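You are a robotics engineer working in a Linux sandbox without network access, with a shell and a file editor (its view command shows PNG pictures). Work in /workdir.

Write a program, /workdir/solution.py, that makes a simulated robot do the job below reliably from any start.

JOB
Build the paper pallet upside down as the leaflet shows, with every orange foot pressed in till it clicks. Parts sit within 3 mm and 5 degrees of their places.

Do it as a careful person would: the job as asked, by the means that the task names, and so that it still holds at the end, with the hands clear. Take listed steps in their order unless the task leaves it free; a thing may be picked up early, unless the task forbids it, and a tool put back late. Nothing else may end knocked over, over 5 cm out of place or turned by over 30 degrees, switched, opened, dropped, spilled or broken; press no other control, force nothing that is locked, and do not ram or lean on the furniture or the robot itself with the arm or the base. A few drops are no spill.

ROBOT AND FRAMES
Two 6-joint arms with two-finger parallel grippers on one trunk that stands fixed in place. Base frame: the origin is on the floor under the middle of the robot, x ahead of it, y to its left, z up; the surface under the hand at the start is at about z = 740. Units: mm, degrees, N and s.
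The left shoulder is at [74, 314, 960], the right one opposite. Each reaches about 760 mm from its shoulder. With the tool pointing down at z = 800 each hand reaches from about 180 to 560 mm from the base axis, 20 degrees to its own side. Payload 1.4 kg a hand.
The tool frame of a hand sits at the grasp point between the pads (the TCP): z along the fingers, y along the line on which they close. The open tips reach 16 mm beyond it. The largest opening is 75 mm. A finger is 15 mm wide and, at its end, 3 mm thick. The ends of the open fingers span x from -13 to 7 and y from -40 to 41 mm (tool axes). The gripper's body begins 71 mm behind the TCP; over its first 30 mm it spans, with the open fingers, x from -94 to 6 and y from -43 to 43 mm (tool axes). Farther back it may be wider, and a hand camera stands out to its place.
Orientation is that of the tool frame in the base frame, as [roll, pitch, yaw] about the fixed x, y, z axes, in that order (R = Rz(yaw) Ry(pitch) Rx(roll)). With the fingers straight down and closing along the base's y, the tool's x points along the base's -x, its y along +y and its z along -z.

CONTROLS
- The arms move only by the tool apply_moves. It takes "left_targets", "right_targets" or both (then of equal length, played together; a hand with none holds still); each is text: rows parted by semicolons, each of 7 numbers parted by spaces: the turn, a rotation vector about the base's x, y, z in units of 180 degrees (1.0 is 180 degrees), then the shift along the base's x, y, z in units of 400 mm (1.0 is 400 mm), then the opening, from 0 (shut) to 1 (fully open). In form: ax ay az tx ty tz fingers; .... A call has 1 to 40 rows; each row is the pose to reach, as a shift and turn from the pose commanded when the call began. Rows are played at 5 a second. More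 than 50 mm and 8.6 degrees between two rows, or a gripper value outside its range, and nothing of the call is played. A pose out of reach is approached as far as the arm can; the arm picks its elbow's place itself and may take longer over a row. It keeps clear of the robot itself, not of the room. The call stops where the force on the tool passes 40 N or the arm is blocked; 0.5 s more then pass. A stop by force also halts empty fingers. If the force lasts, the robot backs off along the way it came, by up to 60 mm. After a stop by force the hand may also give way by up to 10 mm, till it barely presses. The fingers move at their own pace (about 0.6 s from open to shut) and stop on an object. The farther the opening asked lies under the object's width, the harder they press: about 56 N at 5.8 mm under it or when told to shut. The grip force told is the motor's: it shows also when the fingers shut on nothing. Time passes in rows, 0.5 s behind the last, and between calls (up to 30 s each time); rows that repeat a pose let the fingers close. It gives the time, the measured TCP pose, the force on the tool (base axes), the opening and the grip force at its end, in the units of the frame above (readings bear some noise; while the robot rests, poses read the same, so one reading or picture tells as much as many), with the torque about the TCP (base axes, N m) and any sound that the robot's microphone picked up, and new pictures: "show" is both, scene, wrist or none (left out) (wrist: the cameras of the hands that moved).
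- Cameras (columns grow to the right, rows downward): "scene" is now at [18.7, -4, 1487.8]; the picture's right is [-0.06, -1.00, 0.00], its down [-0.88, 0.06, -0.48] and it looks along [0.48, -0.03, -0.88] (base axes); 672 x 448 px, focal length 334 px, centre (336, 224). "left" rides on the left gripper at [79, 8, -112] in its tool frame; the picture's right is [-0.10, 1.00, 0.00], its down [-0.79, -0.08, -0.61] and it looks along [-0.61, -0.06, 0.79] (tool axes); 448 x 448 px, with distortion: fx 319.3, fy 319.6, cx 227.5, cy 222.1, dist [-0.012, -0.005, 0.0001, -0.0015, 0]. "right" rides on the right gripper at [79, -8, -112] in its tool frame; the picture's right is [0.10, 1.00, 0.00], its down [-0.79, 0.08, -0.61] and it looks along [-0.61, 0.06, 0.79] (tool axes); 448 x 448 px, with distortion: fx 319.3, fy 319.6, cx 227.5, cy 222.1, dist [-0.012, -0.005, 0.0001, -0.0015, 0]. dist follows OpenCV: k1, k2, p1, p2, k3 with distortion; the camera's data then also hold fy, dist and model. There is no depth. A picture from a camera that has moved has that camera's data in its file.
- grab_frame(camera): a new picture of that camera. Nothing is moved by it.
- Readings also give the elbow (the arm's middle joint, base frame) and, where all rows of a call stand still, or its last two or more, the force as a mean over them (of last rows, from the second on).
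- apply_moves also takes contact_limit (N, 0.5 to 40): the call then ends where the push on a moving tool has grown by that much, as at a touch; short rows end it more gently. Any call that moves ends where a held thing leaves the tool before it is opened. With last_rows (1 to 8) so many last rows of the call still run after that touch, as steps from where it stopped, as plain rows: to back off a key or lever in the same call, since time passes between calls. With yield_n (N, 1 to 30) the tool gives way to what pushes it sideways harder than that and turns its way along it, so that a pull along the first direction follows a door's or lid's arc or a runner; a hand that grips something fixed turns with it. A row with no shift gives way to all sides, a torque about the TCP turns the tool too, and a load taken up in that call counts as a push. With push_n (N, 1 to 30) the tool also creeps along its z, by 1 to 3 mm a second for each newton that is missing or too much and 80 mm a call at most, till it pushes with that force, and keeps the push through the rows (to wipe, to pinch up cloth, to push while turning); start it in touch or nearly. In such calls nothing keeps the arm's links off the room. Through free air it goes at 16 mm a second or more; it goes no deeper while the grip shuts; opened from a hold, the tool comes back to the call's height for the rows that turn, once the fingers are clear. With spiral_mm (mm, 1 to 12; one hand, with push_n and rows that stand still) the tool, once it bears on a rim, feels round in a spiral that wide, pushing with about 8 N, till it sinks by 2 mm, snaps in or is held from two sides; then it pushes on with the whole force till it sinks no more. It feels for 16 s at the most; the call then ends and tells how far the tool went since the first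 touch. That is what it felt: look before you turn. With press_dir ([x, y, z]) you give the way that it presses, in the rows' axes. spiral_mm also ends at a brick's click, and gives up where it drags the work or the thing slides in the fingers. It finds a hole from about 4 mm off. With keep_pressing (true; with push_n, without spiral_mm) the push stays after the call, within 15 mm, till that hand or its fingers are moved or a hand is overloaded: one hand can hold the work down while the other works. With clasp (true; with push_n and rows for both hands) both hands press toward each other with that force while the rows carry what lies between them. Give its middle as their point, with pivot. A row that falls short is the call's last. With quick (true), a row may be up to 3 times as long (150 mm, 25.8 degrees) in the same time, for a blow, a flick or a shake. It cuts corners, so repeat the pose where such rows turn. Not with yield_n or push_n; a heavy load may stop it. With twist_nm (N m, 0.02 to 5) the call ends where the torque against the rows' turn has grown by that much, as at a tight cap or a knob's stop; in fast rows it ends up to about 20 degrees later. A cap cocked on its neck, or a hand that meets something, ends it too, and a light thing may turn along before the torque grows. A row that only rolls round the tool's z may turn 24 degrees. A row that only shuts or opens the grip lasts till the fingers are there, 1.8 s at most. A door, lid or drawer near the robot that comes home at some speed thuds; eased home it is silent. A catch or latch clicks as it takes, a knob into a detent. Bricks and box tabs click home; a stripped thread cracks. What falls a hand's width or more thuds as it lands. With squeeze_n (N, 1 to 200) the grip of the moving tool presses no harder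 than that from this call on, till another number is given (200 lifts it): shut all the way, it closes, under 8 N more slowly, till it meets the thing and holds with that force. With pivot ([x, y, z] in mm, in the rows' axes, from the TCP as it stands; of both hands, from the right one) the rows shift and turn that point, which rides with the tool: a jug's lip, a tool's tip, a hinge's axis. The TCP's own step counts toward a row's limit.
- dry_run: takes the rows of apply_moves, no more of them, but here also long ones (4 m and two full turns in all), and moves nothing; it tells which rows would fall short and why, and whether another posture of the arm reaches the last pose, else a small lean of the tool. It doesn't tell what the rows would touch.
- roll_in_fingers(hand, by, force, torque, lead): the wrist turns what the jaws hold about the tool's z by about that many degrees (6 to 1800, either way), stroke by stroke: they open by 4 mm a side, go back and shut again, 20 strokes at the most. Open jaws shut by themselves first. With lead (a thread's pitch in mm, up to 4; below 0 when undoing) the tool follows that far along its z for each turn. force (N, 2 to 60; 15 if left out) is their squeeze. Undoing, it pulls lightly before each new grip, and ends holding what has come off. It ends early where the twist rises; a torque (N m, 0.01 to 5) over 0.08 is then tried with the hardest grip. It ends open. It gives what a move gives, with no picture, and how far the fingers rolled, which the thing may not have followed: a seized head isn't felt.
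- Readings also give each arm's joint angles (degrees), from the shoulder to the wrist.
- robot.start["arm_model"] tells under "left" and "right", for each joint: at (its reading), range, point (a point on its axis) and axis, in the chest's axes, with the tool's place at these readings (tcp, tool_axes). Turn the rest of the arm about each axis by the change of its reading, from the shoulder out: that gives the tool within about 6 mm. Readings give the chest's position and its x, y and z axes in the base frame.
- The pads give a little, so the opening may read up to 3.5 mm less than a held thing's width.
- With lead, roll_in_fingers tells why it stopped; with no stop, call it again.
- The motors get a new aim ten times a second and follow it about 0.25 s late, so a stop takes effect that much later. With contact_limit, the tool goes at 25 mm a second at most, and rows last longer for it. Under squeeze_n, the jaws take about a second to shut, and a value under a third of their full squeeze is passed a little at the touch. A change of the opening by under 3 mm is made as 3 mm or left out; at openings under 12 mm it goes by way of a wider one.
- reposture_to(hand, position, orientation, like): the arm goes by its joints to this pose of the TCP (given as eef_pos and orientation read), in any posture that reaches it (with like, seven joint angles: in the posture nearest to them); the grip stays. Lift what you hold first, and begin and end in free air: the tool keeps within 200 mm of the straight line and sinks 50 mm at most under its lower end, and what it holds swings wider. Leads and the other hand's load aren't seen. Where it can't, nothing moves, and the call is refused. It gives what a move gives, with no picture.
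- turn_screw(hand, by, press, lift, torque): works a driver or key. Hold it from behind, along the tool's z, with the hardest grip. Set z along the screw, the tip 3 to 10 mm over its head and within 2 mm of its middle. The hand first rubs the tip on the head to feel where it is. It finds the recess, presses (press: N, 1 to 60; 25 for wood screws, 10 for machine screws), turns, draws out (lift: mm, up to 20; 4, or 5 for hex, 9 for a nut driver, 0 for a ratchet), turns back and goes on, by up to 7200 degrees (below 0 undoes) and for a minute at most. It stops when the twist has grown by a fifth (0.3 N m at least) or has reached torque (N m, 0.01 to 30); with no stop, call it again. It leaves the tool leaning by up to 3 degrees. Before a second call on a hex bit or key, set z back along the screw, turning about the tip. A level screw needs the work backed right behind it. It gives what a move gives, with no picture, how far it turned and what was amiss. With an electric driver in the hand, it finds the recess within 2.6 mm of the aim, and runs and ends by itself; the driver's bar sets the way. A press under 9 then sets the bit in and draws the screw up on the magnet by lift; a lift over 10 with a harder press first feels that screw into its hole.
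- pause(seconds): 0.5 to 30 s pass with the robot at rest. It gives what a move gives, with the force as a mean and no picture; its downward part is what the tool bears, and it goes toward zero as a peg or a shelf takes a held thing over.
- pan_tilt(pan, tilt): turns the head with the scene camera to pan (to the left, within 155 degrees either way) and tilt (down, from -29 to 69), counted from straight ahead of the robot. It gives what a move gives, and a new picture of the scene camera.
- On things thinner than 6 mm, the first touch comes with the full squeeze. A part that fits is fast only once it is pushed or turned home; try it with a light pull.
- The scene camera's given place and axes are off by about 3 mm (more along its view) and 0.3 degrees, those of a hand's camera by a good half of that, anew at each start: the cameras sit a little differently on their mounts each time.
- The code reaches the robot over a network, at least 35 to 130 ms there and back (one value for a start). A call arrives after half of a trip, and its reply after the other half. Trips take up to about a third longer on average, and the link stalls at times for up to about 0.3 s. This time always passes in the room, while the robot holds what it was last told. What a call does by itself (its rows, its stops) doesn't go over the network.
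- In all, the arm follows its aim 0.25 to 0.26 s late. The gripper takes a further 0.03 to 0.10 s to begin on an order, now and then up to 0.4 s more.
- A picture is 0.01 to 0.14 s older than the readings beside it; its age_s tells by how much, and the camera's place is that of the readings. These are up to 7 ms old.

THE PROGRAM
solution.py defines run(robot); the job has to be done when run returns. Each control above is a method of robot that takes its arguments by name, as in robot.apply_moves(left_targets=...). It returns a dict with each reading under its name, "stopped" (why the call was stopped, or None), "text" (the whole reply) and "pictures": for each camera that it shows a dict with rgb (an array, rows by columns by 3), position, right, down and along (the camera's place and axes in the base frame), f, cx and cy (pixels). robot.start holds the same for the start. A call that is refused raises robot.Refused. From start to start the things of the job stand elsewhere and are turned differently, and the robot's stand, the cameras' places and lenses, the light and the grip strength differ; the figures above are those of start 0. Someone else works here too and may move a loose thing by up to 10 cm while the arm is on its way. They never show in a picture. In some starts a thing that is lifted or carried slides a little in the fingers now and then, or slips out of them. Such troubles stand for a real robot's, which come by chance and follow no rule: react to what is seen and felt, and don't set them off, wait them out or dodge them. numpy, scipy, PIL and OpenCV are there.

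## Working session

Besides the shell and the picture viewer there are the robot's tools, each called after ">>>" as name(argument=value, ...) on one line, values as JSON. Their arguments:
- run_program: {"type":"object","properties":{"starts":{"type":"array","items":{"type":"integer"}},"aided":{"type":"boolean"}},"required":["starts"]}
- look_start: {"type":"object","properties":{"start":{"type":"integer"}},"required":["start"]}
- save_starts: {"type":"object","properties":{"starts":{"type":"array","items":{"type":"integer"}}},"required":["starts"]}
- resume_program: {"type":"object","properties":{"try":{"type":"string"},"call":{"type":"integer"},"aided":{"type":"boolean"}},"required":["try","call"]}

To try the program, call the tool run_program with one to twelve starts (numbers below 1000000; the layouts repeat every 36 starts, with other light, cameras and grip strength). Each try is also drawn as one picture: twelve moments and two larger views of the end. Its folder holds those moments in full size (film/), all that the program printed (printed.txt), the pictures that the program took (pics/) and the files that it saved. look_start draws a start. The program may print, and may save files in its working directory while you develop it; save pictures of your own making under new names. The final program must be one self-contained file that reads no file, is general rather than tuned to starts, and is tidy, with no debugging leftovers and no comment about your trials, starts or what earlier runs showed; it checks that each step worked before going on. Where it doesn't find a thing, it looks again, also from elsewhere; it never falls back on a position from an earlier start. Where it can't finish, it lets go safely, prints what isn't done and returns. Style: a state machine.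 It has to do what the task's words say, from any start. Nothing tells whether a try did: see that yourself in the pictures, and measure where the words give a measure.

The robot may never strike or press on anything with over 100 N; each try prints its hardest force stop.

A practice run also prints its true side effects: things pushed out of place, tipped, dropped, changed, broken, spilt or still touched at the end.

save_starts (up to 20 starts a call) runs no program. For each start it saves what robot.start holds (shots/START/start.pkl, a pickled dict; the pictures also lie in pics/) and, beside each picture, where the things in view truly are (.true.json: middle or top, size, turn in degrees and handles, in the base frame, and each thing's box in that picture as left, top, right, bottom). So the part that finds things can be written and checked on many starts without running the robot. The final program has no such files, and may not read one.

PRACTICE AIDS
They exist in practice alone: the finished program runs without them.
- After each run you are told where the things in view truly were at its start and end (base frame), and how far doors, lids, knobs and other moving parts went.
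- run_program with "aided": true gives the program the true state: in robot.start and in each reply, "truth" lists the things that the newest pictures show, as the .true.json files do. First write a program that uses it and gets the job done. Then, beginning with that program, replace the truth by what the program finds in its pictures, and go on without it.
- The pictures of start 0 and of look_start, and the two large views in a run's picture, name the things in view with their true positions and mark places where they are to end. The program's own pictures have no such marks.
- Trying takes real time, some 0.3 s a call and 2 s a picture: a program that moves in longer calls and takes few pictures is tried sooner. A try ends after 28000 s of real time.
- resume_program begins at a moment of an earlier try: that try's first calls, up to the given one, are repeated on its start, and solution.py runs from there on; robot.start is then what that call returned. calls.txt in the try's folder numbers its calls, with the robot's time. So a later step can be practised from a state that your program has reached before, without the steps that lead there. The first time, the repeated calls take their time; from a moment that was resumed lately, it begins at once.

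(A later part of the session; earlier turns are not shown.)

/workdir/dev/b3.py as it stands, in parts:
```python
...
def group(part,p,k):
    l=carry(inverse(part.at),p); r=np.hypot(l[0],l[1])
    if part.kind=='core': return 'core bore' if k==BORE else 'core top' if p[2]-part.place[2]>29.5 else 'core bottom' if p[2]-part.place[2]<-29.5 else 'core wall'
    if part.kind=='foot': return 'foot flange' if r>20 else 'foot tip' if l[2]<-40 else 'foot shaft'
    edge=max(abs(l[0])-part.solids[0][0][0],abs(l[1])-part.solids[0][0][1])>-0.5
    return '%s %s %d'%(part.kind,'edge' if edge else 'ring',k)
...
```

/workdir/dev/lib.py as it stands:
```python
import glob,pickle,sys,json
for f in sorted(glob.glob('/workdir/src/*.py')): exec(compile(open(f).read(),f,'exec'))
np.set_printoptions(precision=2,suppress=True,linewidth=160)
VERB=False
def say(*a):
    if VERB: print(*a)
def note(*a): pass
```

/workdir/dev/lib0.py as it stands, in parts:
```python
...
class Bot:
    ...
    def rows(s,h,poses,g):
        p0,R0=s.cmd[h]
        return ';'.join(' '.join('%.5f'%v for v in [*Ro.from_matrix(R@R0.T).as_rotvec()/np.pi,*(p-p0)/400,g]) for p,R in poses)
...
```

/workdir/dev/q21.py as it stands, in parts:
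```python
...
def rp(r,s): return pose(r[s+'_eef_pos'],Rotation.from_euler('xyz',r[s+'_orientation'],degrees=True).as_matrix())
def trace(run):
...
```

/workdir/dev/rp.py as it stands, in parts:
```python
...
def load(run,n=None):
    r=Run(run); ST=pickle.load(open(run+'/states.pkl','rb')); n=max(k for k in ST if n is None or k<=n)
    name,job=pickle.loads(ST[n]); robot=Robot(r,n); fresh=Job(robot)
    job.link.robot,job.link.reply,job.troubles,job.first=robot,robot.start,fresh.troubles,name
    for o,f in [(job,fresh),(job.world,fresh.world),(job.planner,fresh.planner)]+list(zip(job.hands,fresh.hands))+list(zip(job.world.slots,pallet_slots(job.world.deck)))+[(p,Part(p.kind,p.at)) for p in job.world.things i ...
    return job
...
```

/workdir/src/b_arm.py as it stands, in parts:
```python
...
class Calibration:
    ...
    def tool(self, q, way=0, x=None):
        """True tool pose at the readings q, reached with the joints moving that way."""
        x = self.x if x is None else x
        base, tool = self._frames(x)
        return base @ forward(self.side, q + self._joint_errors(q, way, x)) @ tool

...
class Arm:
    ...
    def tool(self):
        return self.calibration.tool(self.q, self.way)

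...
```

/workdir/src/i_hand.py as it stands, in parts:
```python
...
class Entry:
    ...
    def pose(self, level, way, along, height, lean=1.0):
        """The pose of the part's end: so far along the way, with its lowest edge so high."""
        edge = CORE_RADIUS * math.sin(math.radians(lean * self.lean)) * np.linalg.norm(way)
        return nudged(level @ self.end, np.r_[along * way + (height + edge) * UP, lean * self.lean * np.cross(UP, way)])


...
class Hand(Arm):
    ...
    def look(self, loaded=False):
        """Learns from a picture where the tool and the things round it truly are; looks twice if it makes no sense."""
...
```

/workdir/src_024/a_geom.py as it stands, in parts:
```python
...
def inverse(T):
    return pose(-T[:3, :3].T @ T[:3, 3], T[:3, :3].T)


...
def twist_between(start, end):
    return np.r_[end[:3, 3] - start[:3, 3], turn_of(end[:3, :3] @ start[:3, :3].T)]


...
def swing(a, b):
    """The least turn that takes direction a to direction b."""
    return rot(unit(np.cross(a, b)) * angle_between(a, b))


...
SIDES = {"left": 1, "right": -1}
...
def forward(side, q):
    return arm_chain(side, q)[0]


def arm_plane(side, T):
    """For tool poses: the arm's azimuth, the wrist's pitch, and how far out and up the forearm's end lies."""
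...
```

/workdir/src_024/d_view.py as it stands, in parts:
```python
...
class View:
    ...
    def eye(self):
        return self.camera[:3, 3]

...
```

View /workdir/dev/a.png

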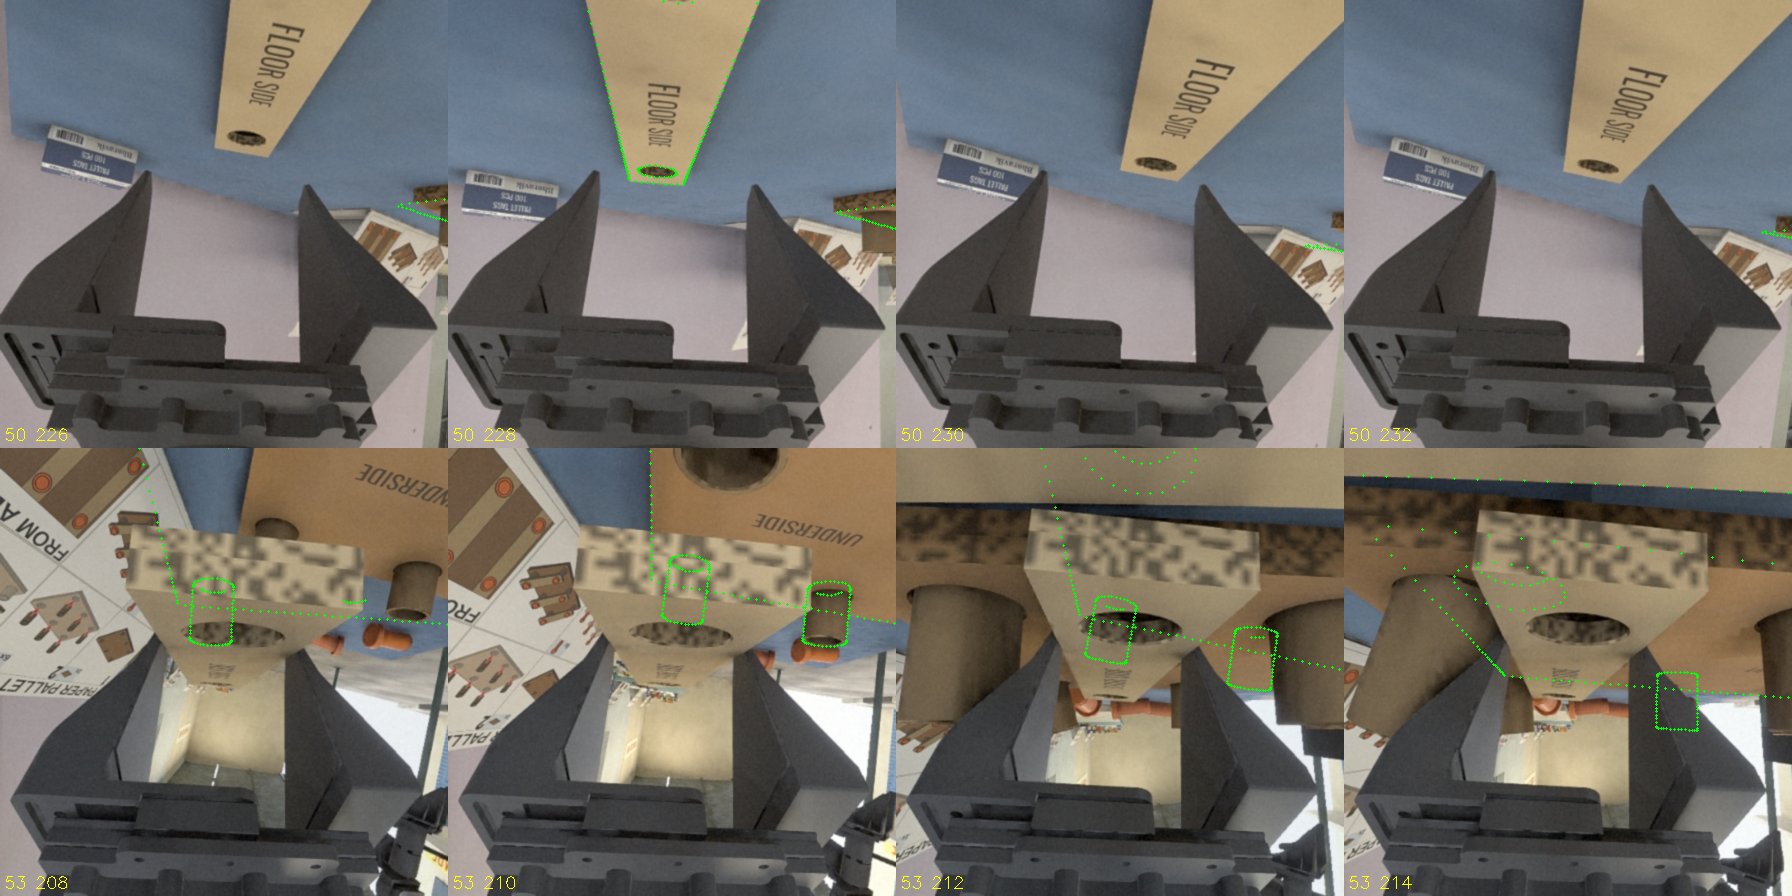

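```bash
cd /workdir && cat > dev/q28.py <<'EOF'
__name__='x'
exec(open('/workdir/dev/q21.py').read()); import re
R=[]
for run in sys.argv[1:]:
    try: ST=pickle.load(open(run+'/states.pkl','rb'))
    except Exception as e: continue
    keys=sorted(ST); H={h.side:h for h in pickle.loads(ST[keys[len(keys)//4]])[1].hands}
    looks={}
    for l in open(run+'/log.txt'):
        m=re.match(r'(\d+)\s+look( IMPLAUSIBLE)?(.*)\[(.*)\]',l)
        if m: looks[int(m.group(1))]=(bool(m.group(2)),np.array(m.group(4).split(),float))
    for n,s,Q,q,r in trace(run):
        if n+1 in looks and n>keys[0]:
            c=H[s].calibration; mg=lambda T:516.24-np.hypot(*arm_plane(s,T)[2:])
            a,b=mg(forward(s,Q[-1])),mg(c.tool(Q[-1]))
            if min(a,b)<22: R.append((int(run.split('start')[1]),n,SIDES[s],a,b,looks[n+1][0],np.linalg.norm(looks[n+1][1][:3]),np.abs(np.diff(Q[:,2])).max(),np.abs(q-Q[-1]).max()))
R=np.array(R); print(len(R))
for b in R[np.argsort(np.minimum(R[:,3],R[:,4]))]:
    if b[5] or b[6]>6 or min(b[3],b[4])<7: print('start %d call %d side %d read %.1f true %.1f imp %d corr %.1f step %.0f err %.1f'%tuple(b))
m=np.minimum(R[:,3],R[:,4])
for lo in range(-10,22,2):
    k=(m>=lo)&(m<lo+2)
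    if k.any(): print(lo,k.sum(),'imp',R[k,5].sum(),'corr',np.percentile(R[k,6],[50,90]))
EOF
python dev/q28.py runs/025_* runs/024_* runs/021_*
```

```text
350
start 16 call 531 side -1 read 4.0 true -14.6 imp 0 corr 1.5 step 4 err 2.3
start 16 call 523 side -1 read 5.4 true -14.0 imp 1 corr 0.0 step 10 err 2.1
start 16 call 499 side -1 read 8.4 true -11.0 imp 1 corr 0.1 step 5 err 0.9
start 10 call 154 side 1 read 8.1 true -7.6 imp 0 corr 0.0 step 2 err 3.7
start 16 call 437 side 1 read 2.0 true -6.8 imp 0 corr 2.1 step 1 err 2.6
start 16 call 439 side 1 read 2.0 true -6.7 imp 0 corr 0.6 step 1 err 2.6
start 16 call 168 side -1 read 8.4 true -6.7 imp 1 corr 0.0 step 8 err 1.4
start 16 call 435 side 1 read 1.8 true -6.6 imp 0 corr 0.0 step 6 err 1.7
start 16 call 441 side 1 read 2.0 true -6.6 imp 0 corr 0.1 step 1 err 2.2
start 16 call 445 side 1 read 2.0 true -6.5 imp 0 corr 1.3 step 5 err 2.1
start 11 call 140 side 1 read 8.6 true -5.9 imp 0 corr 0.5 step 3 err 2.7
start 11 call 447 side 1 read 12.7 true -4.8 imp 0 corr 0.6 step 2 err 2.6
start 16 call 443 side 1 read 4.6 true -3.6 imp 0 corr 0.1 step 2 err 1.5
start 11 call 439 side 1 read 15.0 true -3.2 imp 0 corr 1.5 step 4 err 3.2
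start 10 call 113 side 1 read 8.9 true -2.8 imp 0 corr 4.8 step 6 err 1.9
start 19 call 137 side -1 read 4.5 true -2.6 imp 0 corr 1.5 step 2 err 2.1
start 16 call 417 side 1 read 15.1 true -1.7 imp 0 corr 0.0 step 1 err 2.5
start 16 call 180 side -1 read 14.8 true -1.2 imp 0 corr 1.2 step 3 err 2.1
start 16 call 476 side 1 read 10.2 true -1.1 imp 0 corr 1.2 step 10 err 3.0
start 11 call 485 side 1 read 13.3 true -0.8 imp 0 corr 0.0 step 2 err 5.0
start 11 call 134 side 1 read 13.5 true -0.6 imp 0 corr 2.3 step 7 err 3.0
start 60 call 587 side 1 read 2.6 true -0.2 imp 0 corr 3.3 step 5 err 1.7
start 60 call 319 side 1 read 3.8 true 0.2 imp 0 corr 0.8 step 3 err 6.5
start 60 call 483 side 1 read 6.3 true 0.6 imp 0 corr 1.6 step 5 err 2.4
start 46 call 529 side 1 read 15.6 true 0.9 imp 0 corr 2.4 step 12 err 1.4
start 16 call 455 side 1 read 15.3 true 1.0 imp 0 corr 1.7 step 3 err 4.0
start 44 call 216 side -1 read 10.0 true 1.0 imp 0 corr 1.6 step 6 err 1.0
start 46 call 360 side 1 read 17.6 true 1.2 imp 0 corr 0.0 step 1 err 1.7
start 44 call 241 side -1 read 9.6 true 1.4 imp 0 corr 1.0 step 3 err 1.8
start 52 call 161 side -1 read 12.8 true 1.4 imp 0 corr 2.7 step 4 err 1.6
start 16 call 379 side 1 read 18.3 true 1.4 imp 0 corr 0.9 step 2 err 1.7
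start 13 call 567 side -1 read 4.3 true 1.5 imp 0 corr 2.1 step 11 err 0.9
start 36 call 211 side -1 read 1.8 true 5.5 imp 0 corr 1.8 step 2 err 4.5
start 59 call 174 side -1 read 1.8 true 4.8 imp 0 corr 3.2 step 7 err 4.3
start 59 call 190 side -1 read 1.8 true 4.9 imp 0 corr 1.6 step 5 err 3.5
start 51 call 324 side 1 read 1.8 true 4.5 imp 0 corr 0.5 step 3 err 8.4
start 50 call 229 side -1 read 1.8 true 26.2 imp 1 corr 0.4 step 3 err 4.8
start 21 call 170 side 1 read 1.8 true 11.5 imp 0 corr 1.7 step 2 err 3.3
start 36 call 196 side -1 read 1.8 true 6.0 imp 0 corr 0.9 step 4 err 2.4
start 13 call 27 side 1 read 1.8 true 9.3 imp 0 corr 2.2 step 3 err 4.2
start 59 call 182 side -1 read 1.8 true 4.9 imp 0 corr 0.9 step 4 err 3.9
start 59 call 193 side -1 read 1.8 true 5.5 imp 0 corr 0.6 step 1 err 1.6
start 13 call 192 side -1 read 1.8 true 4.0 imp 0 corr 1.2 step 2 err 1.4
start 53 call 207 side -1 read 1.8 true 24.5 imp 1 corr 7.8 step 8 err 3.4
start 53 call 223 side -1 read 2.0 true 25.0 imp 1 corr 4.0 step 6 err 1.9
start 53 call 228 side -1 read 2.0 true 23.9 imp 1 corr 11.0 step 0 err 2.0
start 21 call 168 side 1 read 2.1 true 10.6 imp 0 corr 1.4 step 1 err 1.4
start 21 call 156 side 1 read 2.1 true 10.6 imp 0 corr 2.2 step 1 err 3.4
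start 21 call 178 side 1 read 2.1 true 10.5 imp 0 corr 0.6 step 1 err 1.6
start 21 call 154 side 1 read 2.1 true 10.6 imp 0 corr 1.2 step 1 err 1.4
start 21 call 174 side 1 read 2.1 true 10.7 imp 0 corr 0.7 step 1 err 1.8
start 44 call 230 side -1 read 11.6 true 2.1 imp 0 corr 0.5 step 3 err 2.6
start 21 call 172 side 1 read 2.2 true 10.7 imp 0 corr 0.5 step 1 err 1.5
start 21 call 166 side 1 read 2.2 true 10.6 imp 0 corr 1.8 step 1 err 1.9
start 21 call 164 side 1 read 2.2 true 10.6 imp 0 corr 0.2 step 1 err 3.1
start 21 call 162 side 1 read 2.2 true 10.6 imp 0 corr 0.1 step 1 err 2.5
start 21 call 160 side 1 read 2.2 true 10.6 imp 0 corr 0.2 step 1 err 2.3
start 21 call 158 side 1 read 2.2 true 10.6 imp 0 corr 0.5 step 1 err 1.6
start 21 call 176 side 1 read 2.4 true 12.3 imp 0 corr 1.8 step 3 err 1.0
start 5 call 111 side -1 read 3.5 true 2.6 imp 0 corr 0.0 step 3 err 0.6
start 16 call 183 side -1 read 16.2 true 2.6 imp 0 corr 1.4 step 2 err 1.8
start 16 call 78 side 1 read 17.5 true 2.6 imp 0 corr 2.9 step 5 err 1.5
start 16 call 97 side -1 read 13.9 true 2.7 imp 0 corr 4.5 step 2 err 1.8
start 53 call 257 side -1 read 2.7 true 27.6 imp 1 corr 2.5 step 5 err 1.8
start 52 call 169 side -1 read 14.4 true 2.8 imp 0 corr 2.6 step 3 err 1.4
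start 21 call 144 side 1 read 2.8 true 11.3 imp 0 corr 0.1 step 2 err 2.0
start 60 call 278 side 1 read 6.5 true 3.1 imp 0 corr 1.1 step 24 err 3.7
start 16 call 447 side 1 read 11.6 true 3.3 imp 0 corr 1.8 step 4 err 2.9
start 60 call 589 side 1 read 6.3 true 3.5 imp 0 corr 2.3 step 2 err 1.9
start 16 call 149 side 1 read 12.9 true 3.6 imp 0 corr 0.5 step 2 err 1.8
start 21 call 146 side 1 read 3.7 true 13.6 imp 0 corr 1.1 step 2 err 1.2
start 21 call 134 side 1 read 3.8 true 13.6 imp 0 corr 0.8 step 2 err 1.3
start 13 call 158 side 1 read 3.8 true 11.4 imp 0 corr 1.0 step 3 err 1.8
start 44 call 238 side -1 read 13.3 true 3.9 imp 0 corr 0.7 step 3 err 2.1
start 16 call 143 side 1 read 12.7 true 3.9 imp 0 corr 3.5 step 7 err 2.3
start 19 call 413 side 1 read 3.9 true 3.9 imp 0 corr 0.0 step 2 err 2.5
start 44 call 224 side -1 read 13.3 true 3.9 imp 0 corr 0.3 step 3 err 1.9
start 5 call 136 side -1 read 6.7 true 3.9 imp 0 corr 0.8 step 4 err 2.0
start 13 call 173 side -1 read 4.1 true 6.1 imp 0 corr 2.0 step 5 err 3.2
start 21 call 140 side 1 read 4.1 true 13.9 imp 0 corr 1.0 step 4 err 1.7
start 51 call 281 side 1 read 4.2 true 6.9 imp 0 corr 0.3 step 24 err 9.4
start 51 call 148 side 1 read 4.2 true 5.3 imp 0 corr 1.1 step 7 err 2.8
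start 54 call 428 side -1 read 13.2 true 4.4 imp 0 corr 3.7 step 4 err 1.3
start 44 call 448 side 1 read 4.5 true 9.5 imp 0 corr 0.6 step 4 err 1.7
start 36 call 168 side -1 read 4.5 true 8.6 imp 0 corr 2.6 step 6 err 1.0
start 10 call 132 side 1 read 20.5 true 4.5 imp 0 corr 1.6 step 4 err 2.6
start 50 call 236 side -1 read 4.6 true 25.4 imp 1 corr 1.3 step 7 err 4.1
start 21 call 138 side 1 read 4.6 true 13.0 imp 0 corr 0.4 step 4 err 1.5
start 36 call 317 side 1 read 9.1 true 4.7 imp 0 corr 0.7 step 2 err 1.7
start 21 call 180 side 1 read 4.7 true 14.3 imp 0 corr 2.3 step 3 err 1.2
start 63 call 133 side 1 read 14.3 true 4.7 imp 0 corr 1.0 step 3 err 1.5
start 21 call 152 side 1 read 4.8 true 14.5 imp 0 corr 1.0 step 2 err 0.8
start 13 call 189 side -1 read 5.0 true 6.8 imp 0 corr 0.9 step 4 err 1.3
start 21 call 142 side 1 read 5.0 true 13.5 imp 0 corr 1.0 step 3 err 1.4
start 21 call 150 side 1 read 5.0 true 13.4 imp 0 corr 0.4 step 2 err 1.4
start 60 call 591 side 1 read 7.8 true 5.1 imp 0 corr 1.2 step 6 err 2.0
start 51 call 154 side 1 read 5.1 true 6.2 imp 0 corr 1.2 step 3 err 2.2
start 44 call 599 side 1 read 5.2 true 9.7 imp 0 corr 1.4 step 11 err 2.9
start 36 call 208 side -1 read 5.3 true 9.4 imp 0 corr 0.9 step 4 err 2.3
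start 52 call 172 side -1 read 15.6 true 5.3 imp 0 corr 1.6 step 2 err 2.2
start 60 call 308 side 1 read 8.9 true 5.4 imp 0 corr 0.0 step 4 err 4.2
start 51 call 575 side 1 read 5.5 true 6.6 imp 0 corr 0.0 step 7 err 1.2
start 11 call 441 side 1 read 24.1 true 5.6 imp 0 corr 0.7 step 5 err 2.9
start 46 call 432 side 1 read 19.6 true 5.6 imp 0 corr 2.7 step 6 err 1.0
start 52 call 560 side 1 read 14.5 true 5.9 imp 0 corr 1.1 step 10 err 1.2
start 39 call 128 side 1 read 12.8 true 6.0 imp 0 corr 0.0 step 2 err 1.7
start 21 call 136 side 1 read 6.1 true 14.4 imp 0 corr 1.2 step 3 err 1.9
start 50 call 225 side -1 read 6.1 true 28.7 imp 1 corr 3.5 step 5 err 1.1
start 60 call 603 side 1 read 9.9 true 6.1 imp 0 corr 3.8 step 4 err 1.6
start 21 call 148 side 1 read 6.2 true 14.5 imp 0 corr 0.9 step 3 err 1.5
start 10 call 148 side 1 read 22.6 true 6.2 imp 0 corr 1.7 step 5 err 1.2
start 60 call 593 side 1 read 9.1 true 6.4 imp 0 corr 0.6 step 5 err 2.4
start 36 call 309 side 1 read 10.4 true 6.4 imp 0 corr 1.0 step 4 err 4.0
start 13 call 589 side -1 read 10.6 true 6.8 imp 0 corr 1.1 step 11 err 0.7
start 13 call 185 side -1 read 6.8 true 8.7 imp 0 corr 1.4 step 3 err 2.1
start 44 call 540 side 1 read 6.9 true 11.2 imp 0 corr 1.0 step 7 err 2.1
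start 39 call 161 side 1 read 9.4 true 6.9 imp 0 corr 1.0 step 3 err 2.4
start 50 call 253 side -1 read 9.1 true 30.9 imp 1 corr 2.1 step 5 err 6.9
start 20 call 128 side -1 read 12.4 true 13.1 imp 0 corr 6.4 step 2 err 2.5
start 50 call 240 side -1 read 15.2 true 37.5 imp 1 corr 1.9 step 3 err 1.5
start 53 call 215 side -1 read 16.1 true 37.2 imp 0 corr 6.5 step 7 err 1.3
start 16 call 91 side -1 read 30.6 true 19.0 imp 0 corr 8.0 step 1 err 1.4
start 3 call 199 side 1 read 20.7 true 19.4 imp 1 corr 0.0 step 3 err 1.4
-8 7 imp 1.0 corr [0.1  1.64]
-6 2 imp 0.0 corr [0.55 0.58]
-4 4 imp 0.0 corr [1.47 3.8 ]
-2 6 imp 0.0 corr [1.22 2.83]
0 23 imp 3.0 corr [1.61 3.09]
2 33 imp 2.0 corr [0.99 2.81]
4 28 imp 1.0 corr [1.04 2.36]
6 23 imp 1.0 corr [0.99 1.79]
8 30 imp 1.0 corr [1.33 3.22]
10 27 imp 0.0 corr [0.92 2.81]
12 31 imp 0.0 corr [1.37 2.88]
14 30 imp 1.0 corr [1.53 3.61]
16 27 imp 0.0 corr [1.17 2.98]
18 28 imp 1.0 corr [1.54 2.73]
20 48 imp 0.0 corr [0.71 2.43]
```

```bash
cd /workdir && cat > dev/q29.py <<'EOF'
__name__='x'
exec(open('/workdir/dev/q21.py').read()); import re
R=[]
for run in sys.argv[1:]:
    try: ST=pickle.load(open(run+'/states.pkl','rb'))
    except Exception as e: continue
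    N,C=pickle.load(open(run+'/notes.pkl','rb'))
    files=sorted([f for f in glob.glob(run+'/pics/*.json') if '/000_' not in f and 'true' not in f],key=lambda f:int(f.split('/')[-1].split('_')[0]))
    F=dict(zip([k+1 for k,c in enumerate(C) if c[0] in('grab_frame','pan_tilt')],files))
    keys=sorted(ST); H={h.side:h for h in pickle.loads(ST[keys[len(keys)//4]])[1].hands}; rows=[]
    for n,s,Q,q,r in trace(run):
        if n+1 in F and s in F[n+1] and n>keys[0]:
            p=json.load(open(F[n+1])); cam=pose(p['position'],Rotation.from_matrix(np.array([p['right'],p['down'],p['along']]).T).as_matrix())
            c=H[s].calibration; mg=lambda T:516.24-np.hypot(*arm_plane(s,T)[2:])
            rows.append((n,s,mg(forward(s,Q[-1])),mg(c.tool(Q[-1])),twist_between(np.eye(4),inverse(rp(r,s))@cam)))
    for s in SIDES:
        M=np.array([x[4] for x in rows if x[1]==s])
        if len(M): med=np.median(M,axis=0)
        for n,s2,a,b,m in rows:
            if s2==s: R.append((int(run.split('start')[1]),n,SIDES[s],a,b,np.linalg.norm((m-med)[:3]),np.linalg.norm((m-med)[3:])))
print([k for k in C[4][2]][:8],C[4][0])
R=np.array(R); print(len(R),np.percentile(R[:,5],[50,90,99]),np.percentile(R[:,6],[50,90,99]))
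for b in R[(R[:,5]>1.2)|(R[:,6]>.5)][:70]: print('start %d call %d side %d read %.1f true %.1f moved %.1f mm %.1f deg'%tuple(b))
pickle.dump(R,open('data/swing.pkl','wb'))
EOF
python dev/q29.py runs/025_* runs/024_* runs/021_*
```

```text
['stopped', 'time', 'left_eef_pos', 'left_orientation', 'left_force', 'left_mean force', 'left_wrist_torque', 'left_width'] apply_moves
4196 [0.61 1.47 2.13] [0.08 0.16 0.26]
start 36 call 25 side 1 read 228.5 true 223.8 moved 1.3 mm 0.0 deg
start 36 call 27 side 1 read 153.4 true 145.0 moved 1.2 mm 0.1 deg
start 36 call 29 side 1 read 172.0 true 162.6 moved 1.2 mm 0.1 deg
start 36 call 34 side 1 read 139.7 true 131.6 moved 1.2 mm 0.1 deg
start 36 call 309 side 1 read 10.4 true 6.4 moved 1.7 mm 0.1 deg
start 36 call 311 side 1 read 12.0 true 8.0 moved 1.7 mm 0.1 deg
start 36 call 317 side 1 read 9.1 true 4.7 moved 1.5 mm 0.2 deg
start 36 call 405 side 1 read 69.1 true 60.2 moved 1.6 mm 0.1 deg
start 36 call 407 side 1 read 79.4 true 70.6 moved 1.5 mm 0.1 deg
start 36 call 454 side 1 read 74.0 true 64.8 moved 1.5 mm 0.1 deg
start 39 call 19 side 1 read 214.0 true 208.5 moved 1.5 mm 0.1 deg
start 39 call 21 side 1 read 242.9 true 235.9 moved 1.7 mm 0.1 deg
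start 39 call 25 side 1 read 220.3 true 214.6 moved 1.5 mm 0.1 deg
start 39 call 29 side 1 read 236.8 true 230.0 moved 1.5 mm 0.1 deg
start 39 call 31 side 1 read 236.4 true 229.5 moved 1.3 mm 0.1 deg
start 39 call 33 side 1 read 231.8 true 224.0 moved 1.3 mm 0.1 deg
start 39 call 36 side 1 read 195.5 true 190.3 moved 1.5 mm 0.1 deg
start 39 call 107 side 1 read 34.7 true 27.9 moved 1.3 mm 0.2 deg
start 39 call 250 side 1 read 215.3 true 208.6 moved 1.4 mm 0.1 deg
start 39 call 252 side 1 read 229.8 true 222.0 moved 1.4 mm 0.1 deg
start 39 call 286 side 1 read 127.4 true 120.3 moved 1.7 mm 0.0 deg
start 39 call 288 side 1 read 136.7 true 128.5 moved 1.3 mm 0.1 deg
start 39 call 294 side 1 read 95.0 true 89.1 moved 1.5 mm 0.1 deg
start 39 call 296 side 1 read 115.2 true 108.3 moved 1.5 mm 0.1 deg
start 39 call 355 side 1 read 144.2 true 136.9 moved 1.6 mm 0.1 deg
start 39 call 357 side 1 read 153.6 true 145.4 moved 1.2 mm 0.1 deg
start 39 call 369 side 1 read 124.1 true 119.8 moved 1.3 mm 0.1 deg
start 39 call 409 side 1 read 145.4 true 138.3 moved 1.6 mm 0.1 deg
start 39 call 411 side 1 read 153.6 true 145.4 moved 1.7 mm 0.1 deg
start 39 call 417 side 1 read 138.8 true 132.8 moved 1.8 mm 0.1 deg
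start 39 call 419 side 1 read 149.5 true 142.4 moved 1.6 mm 0.1 deg
start 39 call 423 side 1 read 144.0 true 137.7 moved 1.4 mm 0.2 deg
start 44 call 30 side 1 read 67.9 true 73.1 moved 1.8 mm 0.1 deg
start 44 call 32 side 1 read 20.9 true 26.6 moved 1.9 mm 0.1 deg
start 44 call 34 side 1 read 17.7 true 23.4 moved 1.6 mm 0.1 deg
start 44 call 36 side 1 read 32.8 true 38.3 moved 1.6 mm 0.3 deg
start 44 call 41 side 1 read 70.1 true 73.6 moved 1.3 mm 0.0 deg
start 44 call 43 side 1 read 26.8 true 30.5 moved 1.2 mm 0.1 deg
start 44 call 45 side 1 read 24.4 true 28.2 moved 1.3 mm 0.1 deg
start 44 call 47 side 1 read 8.7 true 13.3 moved 1.2 mm 0.0 deg
start 44 call 68 side 1 read 172.9 true 176.5 moved 1.8 mm 0.1 deg
start 44 call 70 side 1 read 194.5 true 198.1 moved 1.7 mm 0.1 deg
start 44 call 74 side 1 read 174.4 true 178.1 moved 1.8 mm 0.2 deg
start 44 call 76 side 1 read 137.0 true 143.4 moved 1.5 mm 0.1 deg
start 44 call 78 side 1 read 160.9 true 167.8 moved 1.5 mm 0.1 deg
start 44 call 80 side 1 read 163.6 true 170.6 moved 1.2 mm 0.0 deg
start 44 call 82 side 1 read 157.9 true 164.1 moved 1.4 mm 0.1 deg
start 44 call 85 side 1 read 129.4 true 135.6 moved 1.6 mm 0.2 deg
start 44 call 135 side 1 read 160.8 true 159.2 moved 1.4 mm 0.1 deg
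start 44 call 152 side 1 read 196.4 true 197.4 moved 1.4 mm 0.3 deg
start 44 call 181 side 1 read 148.1 true 151.4 moved 1.3 mm 0.1 deg
start 44 call 299 side 1 read 21.7 true 26.3 moved 1.2 mm 0.0 deg
start 44 call 337 side 1 read 48.9 true 54.1 moved 1.4 mm 0.1 deg
start 44 call 339 side 1 read 59.4 true 64.2 moved 1.6 mm 0.1 deg
start 44 call 343 side 1 read 42.4 true 47.5 moved 2.0 mm 0.2 deg
start 44 call 361 side 1 read 325.1 true 326.0 moved 1.2 mm 0.2 deg
start 44 call 363 side 1 read 121.1 true 127.6 moved 1.8 mm 0.1 deg
start 44 call 365 side 1 read 133.0 true 139.0 moved 1.4 mm 0.1 deg
start 44 call 401 side 1 read 143.5 true 148.5 moved 2.0 mm 0.0 deg
start 44 call 403 side 1 read 153.5 true 158.4 moved 2.0 mm 0.1 deg
start 44 call 409 side 1 read 45.0 true 45.7 moved 1.5 mm 0.1 deg
start 44 call 411 side 1 read 62.8 true 63.3 moved 1.8 mm 0.1 deg
start 44 call 415 side 1 read 59.4 true 60.5 moved 1.6 mm 0.2 deg
start 44 call 468 side 1 read 50.5 true 57.4 moved 1.8 mm 0.1 deg
start 44 call 470 side 1 read 61.2 true 67.6 moved 1.6 mm 0.1 deg
start 44 call 506 side 1 read 297.8 true 299.1 moved 1.2 mm 0.1 deg
start 44 call 522 side 1 read 307.0 true 305.6 moved 1.8 mm 0.3 deg
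start 44 call 524 side 1 read 51.2 true 58.1 moved 1.5 mm 0.1 deg
start 44 call 526 side 1 read 62.4 true 68.7 moved 1.8 mm 0.1 deg
start 44 call 534 side 1 read 97.8 true 101.6 moved 1.6 mm 0.1 deg
```

```bash
cd /workdir && python - <<'EOF'
import pickle,numpy as np
R=pickle.load(open('data/swing.pkl','rb'))
for b in R[(R[:,5]>2.8)|(R[:,6]>.5)][:70]: print('start %d call %d side %d read %.1f true %.1f moved %.1f mm %.1f deg'%tuple(b))
print()
for b in R[(R[:,4]-R[:,3]>11)&(R[:,3]<32)]: print('start %d call %d side %d read %.1f true %.1f moved %.1f mm %.1f deg'%tuple(b))
EOF
cat > /tmp/x.py <<'EOF'
import pickle
N,C=pickle.load(open('runs/025_start50/notes.pkl','rb'))
for n in range(225,235):
    c=C[n-1]; r=c[2]; print(n,c[0],r.get('time'),r.get('right_eef_pos'),r.get('right_orientation'),r.get('right_joint angles'),r.get('right_force'))
print(C[233][2].get('text','')[:600])
EOF
python /tmp/x.py
```

```text
start 50 call 150 side -1 read 19.0 true 48.3 moved 1.5 mm 0.5 deg
start 50 call 229 side -1 read 1.8 true 26.2 moved 6.6 mm 0.8 deg
start 50 call 236 side -1 read 4.6 true 25.4 moved 6.2 mm 1.0 deg
start 53 call 211 side -1 read 39.4 true 59.9 moved 1.7 mm 0.5 deg
start 16 call 435 side 1 read 1.8 true -6.6 moved 3.0 mm 0.3 deg
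start 20 call 19 side 1 read 213.2 true 205.1 moved 2.8 mm 0.1 deg
start 5 call 111 side -1 read 3.5 true 2.6 moved 3.2 mm 0.6 deg

start 50 call 150 side -1 read 19.0 true 48.3 moved 1.5 mm 0.5 deg
start 50 call 177 side -1 read 29.1 true 43.3 moved 0.5 mm 0.1 deg
start 50 call 225 side -1 read 6.1 true 28.7 moved 0.5 mm 0.1 deg
start 50 call 229 side -1 read 1.8 true 26.2 moved 6.6 mm 0.8 deg
start 50 call 236 side -1 read 4.6 true 25.4 moved 6.2 mm 1.0 deg
start 50 call 240 side -1 read 15.2 true 37.5 moved 1.2 mm 0.2 deg
start 50 call 253 side -1 read 9.1 true 30.9 moved 0.7 mm 0.2 deg
start 50 call 257 side -1 read 10.5 true 33.9 moved 1.3 mm 0.3 deg
start 50 call 263 side -1 read 7.0 true 30.3 moved 1.7 mm 0.3 deg
start 50 call 288 side -1 read 14.2 true 40.6 moved 0.5 mm 0.0 deg
start 50 call 290 side -1 read 17.4 true 45.5 moved 0.5 mm 0.0 deg
start 50 call 306 side -1 read 14.4 true 40.8 moved 0.2 mm 0.0 deg
start 50 call 308 side -1 read 17.5 true 45.6 moved 0.7 mm 0.0 deg
start 50 call 324 side -1 read 14.6 true 41.0 moved 0.4 mm 0.1 deg
start 50 call 326 side -1 read 17.5 true 45.7 moved 0.3 mm 0.0 deg
start 50 call 342 side -1 read 14.8 true 41.2 moved 0.2 mm 0.1 deg
start 50 call 344 side -1 read 16.3 true 44.4 moved 0.4 mm 0.1 deg
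start 53 call 207 side -1 read 1.8 true 24.5 moved 1.2 mm 0.1 deg
start 53 call 215 side -1 read 16.1 true 37.2 moved 1.6 mm 0.1 deg
start 53 call 217 side -1 read 29.8 true 50.5 moved 1.4 mm 0.1 deg
start 53 call 219 side -1 read 29.3 true 50.1 moved 1.0 mm 0.1 deg
start 53 call 223 side -1 read 2.0 true 25.0 moved 1.1 mm 0.2 deg
start 53 call 228 side -1 read 2.0 true 23.9 moved 2.6 mm 0.5 deg
start 53 call 235 side -1 read 29.4 true 50.5 moved 0.8 mm 0.1 deg
start 53 call 237 side -1 read 25.4 true 47.0 moved 1.5 mm 0.2 deg
start 53 call 241 side -1 read 11.1 true 33.3 moved 1.0 mm 0.1 deg
start 53 call 251 side -1 read 30.0 true 52.4 moved 0.4 mm 0.0 deg
start 53 call 253 side -1 read 21.8 true 45.3 moved 0.6 mm 0.1 deg
start 53 call 257 side -1 read 2.7 true 27.6 moved 1.9 mm 0.4 deg
start 53 call 261 side -1 read 28.6 true 50.0 moved 1.1 mm 0.2 deg
start 53 call 263 side -1 read 26.7 true 48.3 moved 0.8 mm 0.1 deg
start 53 call 265 side -1 read 25.9 true 47.4 moved 1.1 mm 0.2 deg
start 53 call 307 side -1 read 20.1 true 42.5 moved 0.3 mm 0.0 deg
start 53 call 309 side -1 read 27.7 true 48.0 moved 0.7 mm 0.1 deg
start 53 call 311 side -1 read 9.1 true 25.7 moved 0.8 mm 0.1 deg
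start 53 call 331 side -1 read 20.1 true 42.5 moved 0.4 mm 0.1 deg
start 53 call 333 side -1 read 28.1 true 48.4 moved 0.3 mm 0.0 deg
start 53 call 335 side -1 read 9.5 true 26.1 moved 1.1 mm 0.1 deg
start 53 call 355 side -1 read 20.7 true 43.0 moved 0.5 mm 0.0 deg
start 53 call 357 side -1 read 27.9 true 48.2 moved 0.4 mm 0.1 deg
start 53 call 359 side -1 read 9.3 true 25.9 moved 0.8 mm 0.0 deg
start 53 call 379 side -1 read 20.6 true 43.0 moved 0.3 mm 0.1 deg
start 53 call 381 side -1 read 27.8 true 48.2 moved 0.2 mm 0.1 deg
start 53 call 383 side -1 read 9.4 true 26.1 moved 0.6 mm 0.1 deg
start 54 call 59 side 1 read 22.5 true 34.6 moved 0.4 mm 0.1 deg
start 54 call 80 side 1 read 17.3 true 35.3 moved 0.4 mm 0.1 deg
start 54 call 88 side 1 read 31.9 true 50.3 moved 0.4 mm 0.1 deg
start 54 call 111 side 1 read 21.1 true 32.3 moved 0.9 mm 0.0 deg
start 54 call 128 side 1 read 23.6 true 39.8 moved 0.9 mm 0.1 deg
start 54 call 130 side 1 read 23.7 true 39.8 moved 0.5 mm 0.1 deg
start 54 call 132 side 1 read 29.7 true 46.5 moved 0.4 mm 0.0 deg
start 54 call 145 side 1 read 21.1 true 40.4 moved 0.7 mm 0.2 deg
start 54 call 315 side 1 read 14.7 true 34.8 moved 1.4 mm 0.1 deg
start 54 call 317 side 1 read 28.5 true 48.7 moved 1.8 mm 0.0 deg
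start 54 call 321 side 1 read 21.3 true 41.1 moved 1.6 mm 0.2 deg
start 54 call 395 side 1 read 11.4 true 30.0 moved 1.3 mm 0.3 deg
start 54 call 397 side 1 read 13.8 true 32.3 moved 0.6 mm 0.1 deg
start 54 call 410 side 1 read 14.7 true 35.5 moved 1.8 mm 0.2 deg
start 54 call 446 side 1 read 20.2 true 39.0 moved 1.1 mm 0.2 deg
start 54 call 448 side 1 read 15.4 true 34.3 moved 1.6 mm 0.2 deg
start 54 call 450 side 1 read 7.7 true 26.5 moved 1.3 mm 0.1 deg
start 54 call 479 side 1 read 8.9 true 26.9 moved 0.4 mm 0.1 deg
start 21 call 495 side 1 read 23.4 true 38.5 moved 0.3 mm 0.1 deg
225 apply_moves 453.6 [529.2, -598.5, 821.1] [171.7, 43.8, -155.3] [-41.2, 71.7, 0.0, 32.1, 64.5, 46.8, -64.7] [3.6, -2.0, 0.6]
226 grab_frame None None None None None
227 pause 454.9 [528.0, -597.8, 818.9] [171.3, 43.7, -155.6] [-41.2, 71.7, 0.0, 32.5, 64.4, 46.8, -64.7] [3.0, -3.0, 0.8]
228 grab_frame None None None None None
229 apply_moves 456.7 [549.9, -593.9, 776.6] [171.2, 43.4, -156.2] [-39.4, 83.4, 0.0, 18.5, 64.8, 47.6, -61.5] [1.6, -2.0, 0.3]
230 grab_frame None None None None None
231 pause 458.0 [549.7, -593.5, 767.5] [170.6, 43.2, -156.9] [-39.4, 84.4, 0.0, 18.5, 64.0, 47.6, -61.1] [1.9, -3.1, -1.6]
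232 grab_frame None None None None None
233 apply_moves 460.0 [542.9, -588.0, 810.0] [170.1, 43.0, -157.4] [-39.4, 74.9, 0.0, 28.1, 64.1, 47.6, -60.8] [-3.7, 2.9, -1.6]
234 apply_moves 464.7 [95.0, -513.4, 1014.4] [178.8, -2.2, 135.0] [-74.9, -1.5, 0.0, 98.6, 85.4, 90.0, -29.9] [-0.6, 1.1, -2.7]
```

```bash
cd /workdir && python dev/ov.py runs/025_start50 201,210,213,215,217,219,222,224 0.95 raw && grep -E "^(20[1-9]|21[0-9]|22[0-4]) " runs/025_start50/log.txt | grep -v -E "fit |==" | cut -c1-170; python dev/q21.py runs/025_start50 208 224 | cut -c1-200
```

```text
201 deck 0.32023562936677763 1.0
201    world [475.0, -80.0, 750.0] -90.0 [-0.2  3.1] missing [0, 0, 0] bad []
201 PLAN runner right [ 452.  -351.2  748. ] -> [474.8 -76.9 812. ] slot a-45 l-18 s0 k0 1.9
203    look d34/34 r123/124 c0/0 c12/12 [-0.2  1.5 -0.2  0.2  0.1  0.1]
203    found [-1.4  1.5  0.   0.   0.  -0.3] gap 4.0
205    look d15/15 r129/134 r2/2 [-0.1  0.1  0.6 -0.   0.   0. ]
206    approach [-1.9  2.8 -1.6]
208    again [ 3.5 -0.2  0.7]
209    gripped 56.8
211    look d23/23 r29/29 c2/2 [-0.1  1.4  0.6  0.  -0.   0.1]
213    look d7/8 r45/46 c66/66 c0/1 [ 0.1  0.8 -0.   0.  -0.1  0.1]
213    way [0. 1. 0.] [-0.  1.  0.]
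215    look d14/15 r36/39 c38/39 c6/6 c12/13 [ 0.4 -0.5  0.5  0.  -0.1 -0.1]
215    hover 0 miss [-0.4 -2.9 -0.1  0.4 -0.6  0.1] error [-1.6 -2.3 -1.8  0.1  0.4 -0.1] [ 0.4 -1.   1. ]
215       truth [474.0, -81.0, 825.0] tilt 7 mine-truth [ 0.8  0.5 -0.1] my tilt 7.7 deck [475.0, -80.0] -90.0
217    look d14/14 r31/35 c39/40 c5/5 c12/12 [ 0.2  0.1  0.   0.  -0.  -0. ]
217    hover 1 miss [ 0.4 -0.8 -0.9 -0.1  0.5 -0.1] error [-1.6 -3.  -2.7 -0.2  0.6 -0.2] [0.3 0.2 1.4]
217       truth [475.0, -79.0, 824.0] tilt 8 mine-truth [0.8 0.8 0.1] my tilt 8.2 deck [475.0, -80.0] -90.0
219    look d15/15 r41/44 c39/40 c7/8 [-0.   0.6  1.5  0.1 -0.1  0.1]
219    peck 1 [ 0.6  0.8  0.2  0.2 -0.3  0. ] [-0.3  0.8] [4.  3.6 0.3]
219       truth [475.0, -80.0, 812.0] tilt 0 mine-truth [0.9 1.  0.2] my tilt 0.4 deck [475.0, -80.0] -90.0
222    look d28/31 r110/127 r75/82 c65/67 c4/5 [ 0.8  0.5  1.3  0.1 -0.3 -0. ]
222       truth [475.0, -80.0, 811.0] tilt 1 mine-truth [-1.8  0.8  0.5] my tilt 0.3 deck [475.0, -80.0] -90.0
224 deck 2.5004485889119223 1.0
224    world [475.0, -80.0, 750.0] -90.0 [-0.5  2.9] missing [0, 0, 0] bad [('core', [584.0, -77.0, 780.0], ([566.0, -41.0, 781.0], 90))]
224 PLAN runner right [ 558.2 -584.5  748. ] -> [ 474.1 -237.1  812. ] slot a-15 l-45 s0 k0 4.2
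208 right elbow aims [115.26 115.26 115.42 115.56 115.68 115.68] aim [ -8.52  35.86 115.68  18.12  85.82  -8.04] read-aim [-0.58 -1.26 -0.48  1.38 -0.42 -0.66] F [-0.4, -1.0, 3.8] 
209 right elbow aims [115.68 115.68 115.68 115.68 115.68 115.68 115.68] aim [ -8.52  35.86 115.68  18.12  85.82  -8.04] read-aim [-0.48 -1.16 -0.58  1.08 -0.32 -0.56] F [-1.8, -1.2, 5.5] 
210 right elbow aims [113.44 112.84 112.12 111.28 110.33 109.26 109.26] aim [ -8.95  23.99 109.26  34.02  86.    -8.36] read-aim [-0.05  1.51  0.74 -0.52 -0.4  -0.14] F [-0.2, -0.6, -1.9] 
212 right elbow aims [86.37 81.84 77.3  77.3  77.3  77.3  77.3 ] aim [28.52 39.61 77.3  54.83 97.19 28.06] read-aim [-0.12 -1.01  0.5  -1.13 -1.09 -0.76] F [-1.8, -1.4, 1.1] 
214 right elbow aims [101.08 101.43 101.77 102.1  102.42 102.73 102.73] aim [ 35.55  31.77 102.73  26.15 113.03  28.43] read-aim [-0.45 -1.17 -0.33  0.85 -1.33 -0.63] F [0.4, -1.0, 1.0] 
216 right elbow aims [ 96.97  99.04  99.39  99.73 100.06 100.38 100.38] aim [ 35.67  32.82 100.38  28.54 112.73  28.8 ] read-aim [-0.37 -0.92 -0.58  1.16 -1.13 -0.6 ] F [0.3, 0.2, 1.4] 
218 right elbow aims [106.04 106.65 107.25 107.86 108.45 109.04 109.04] aim [ 31.65  28.03 109.04  17.72 103.78  29.04] read-aim [ 0.25  1.17 -0.64  0.68  0.42 -0.64] F [4.0, 3.6, 0.3] 
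220 right elbow aims [109.04 109.04 109.04 109.04 109.04] aim [ 31.65  28.03 109.04  17.72 103.78  29.04] read-aim [ 0.25  1.17 -0.64  0.68  0.42 -0.64] F [2.8, 2.7, -1.2] 
221 right elbow aims [107.37 107.15 106.82 106.39 105.86 105.23 105.23] aim [ 34.7   15.33 105.23  34.7  106.62  31.22] read-aim [-0.7   0.97  1.47 -1.5  -1.22 -0.92] F [0.3, -0.2, -1.8] 
223 right elbow aims [95.29 94.59 93.88 93.88 93.88 93.88 93.88] aim [-75.39  -0.94  93.88  86.07  89.46 -30.53] read-aim [ 0.29  1.14  0.92 -0.67  0.64  0.53] F [-0.4, 0.2, -2.3] 
```

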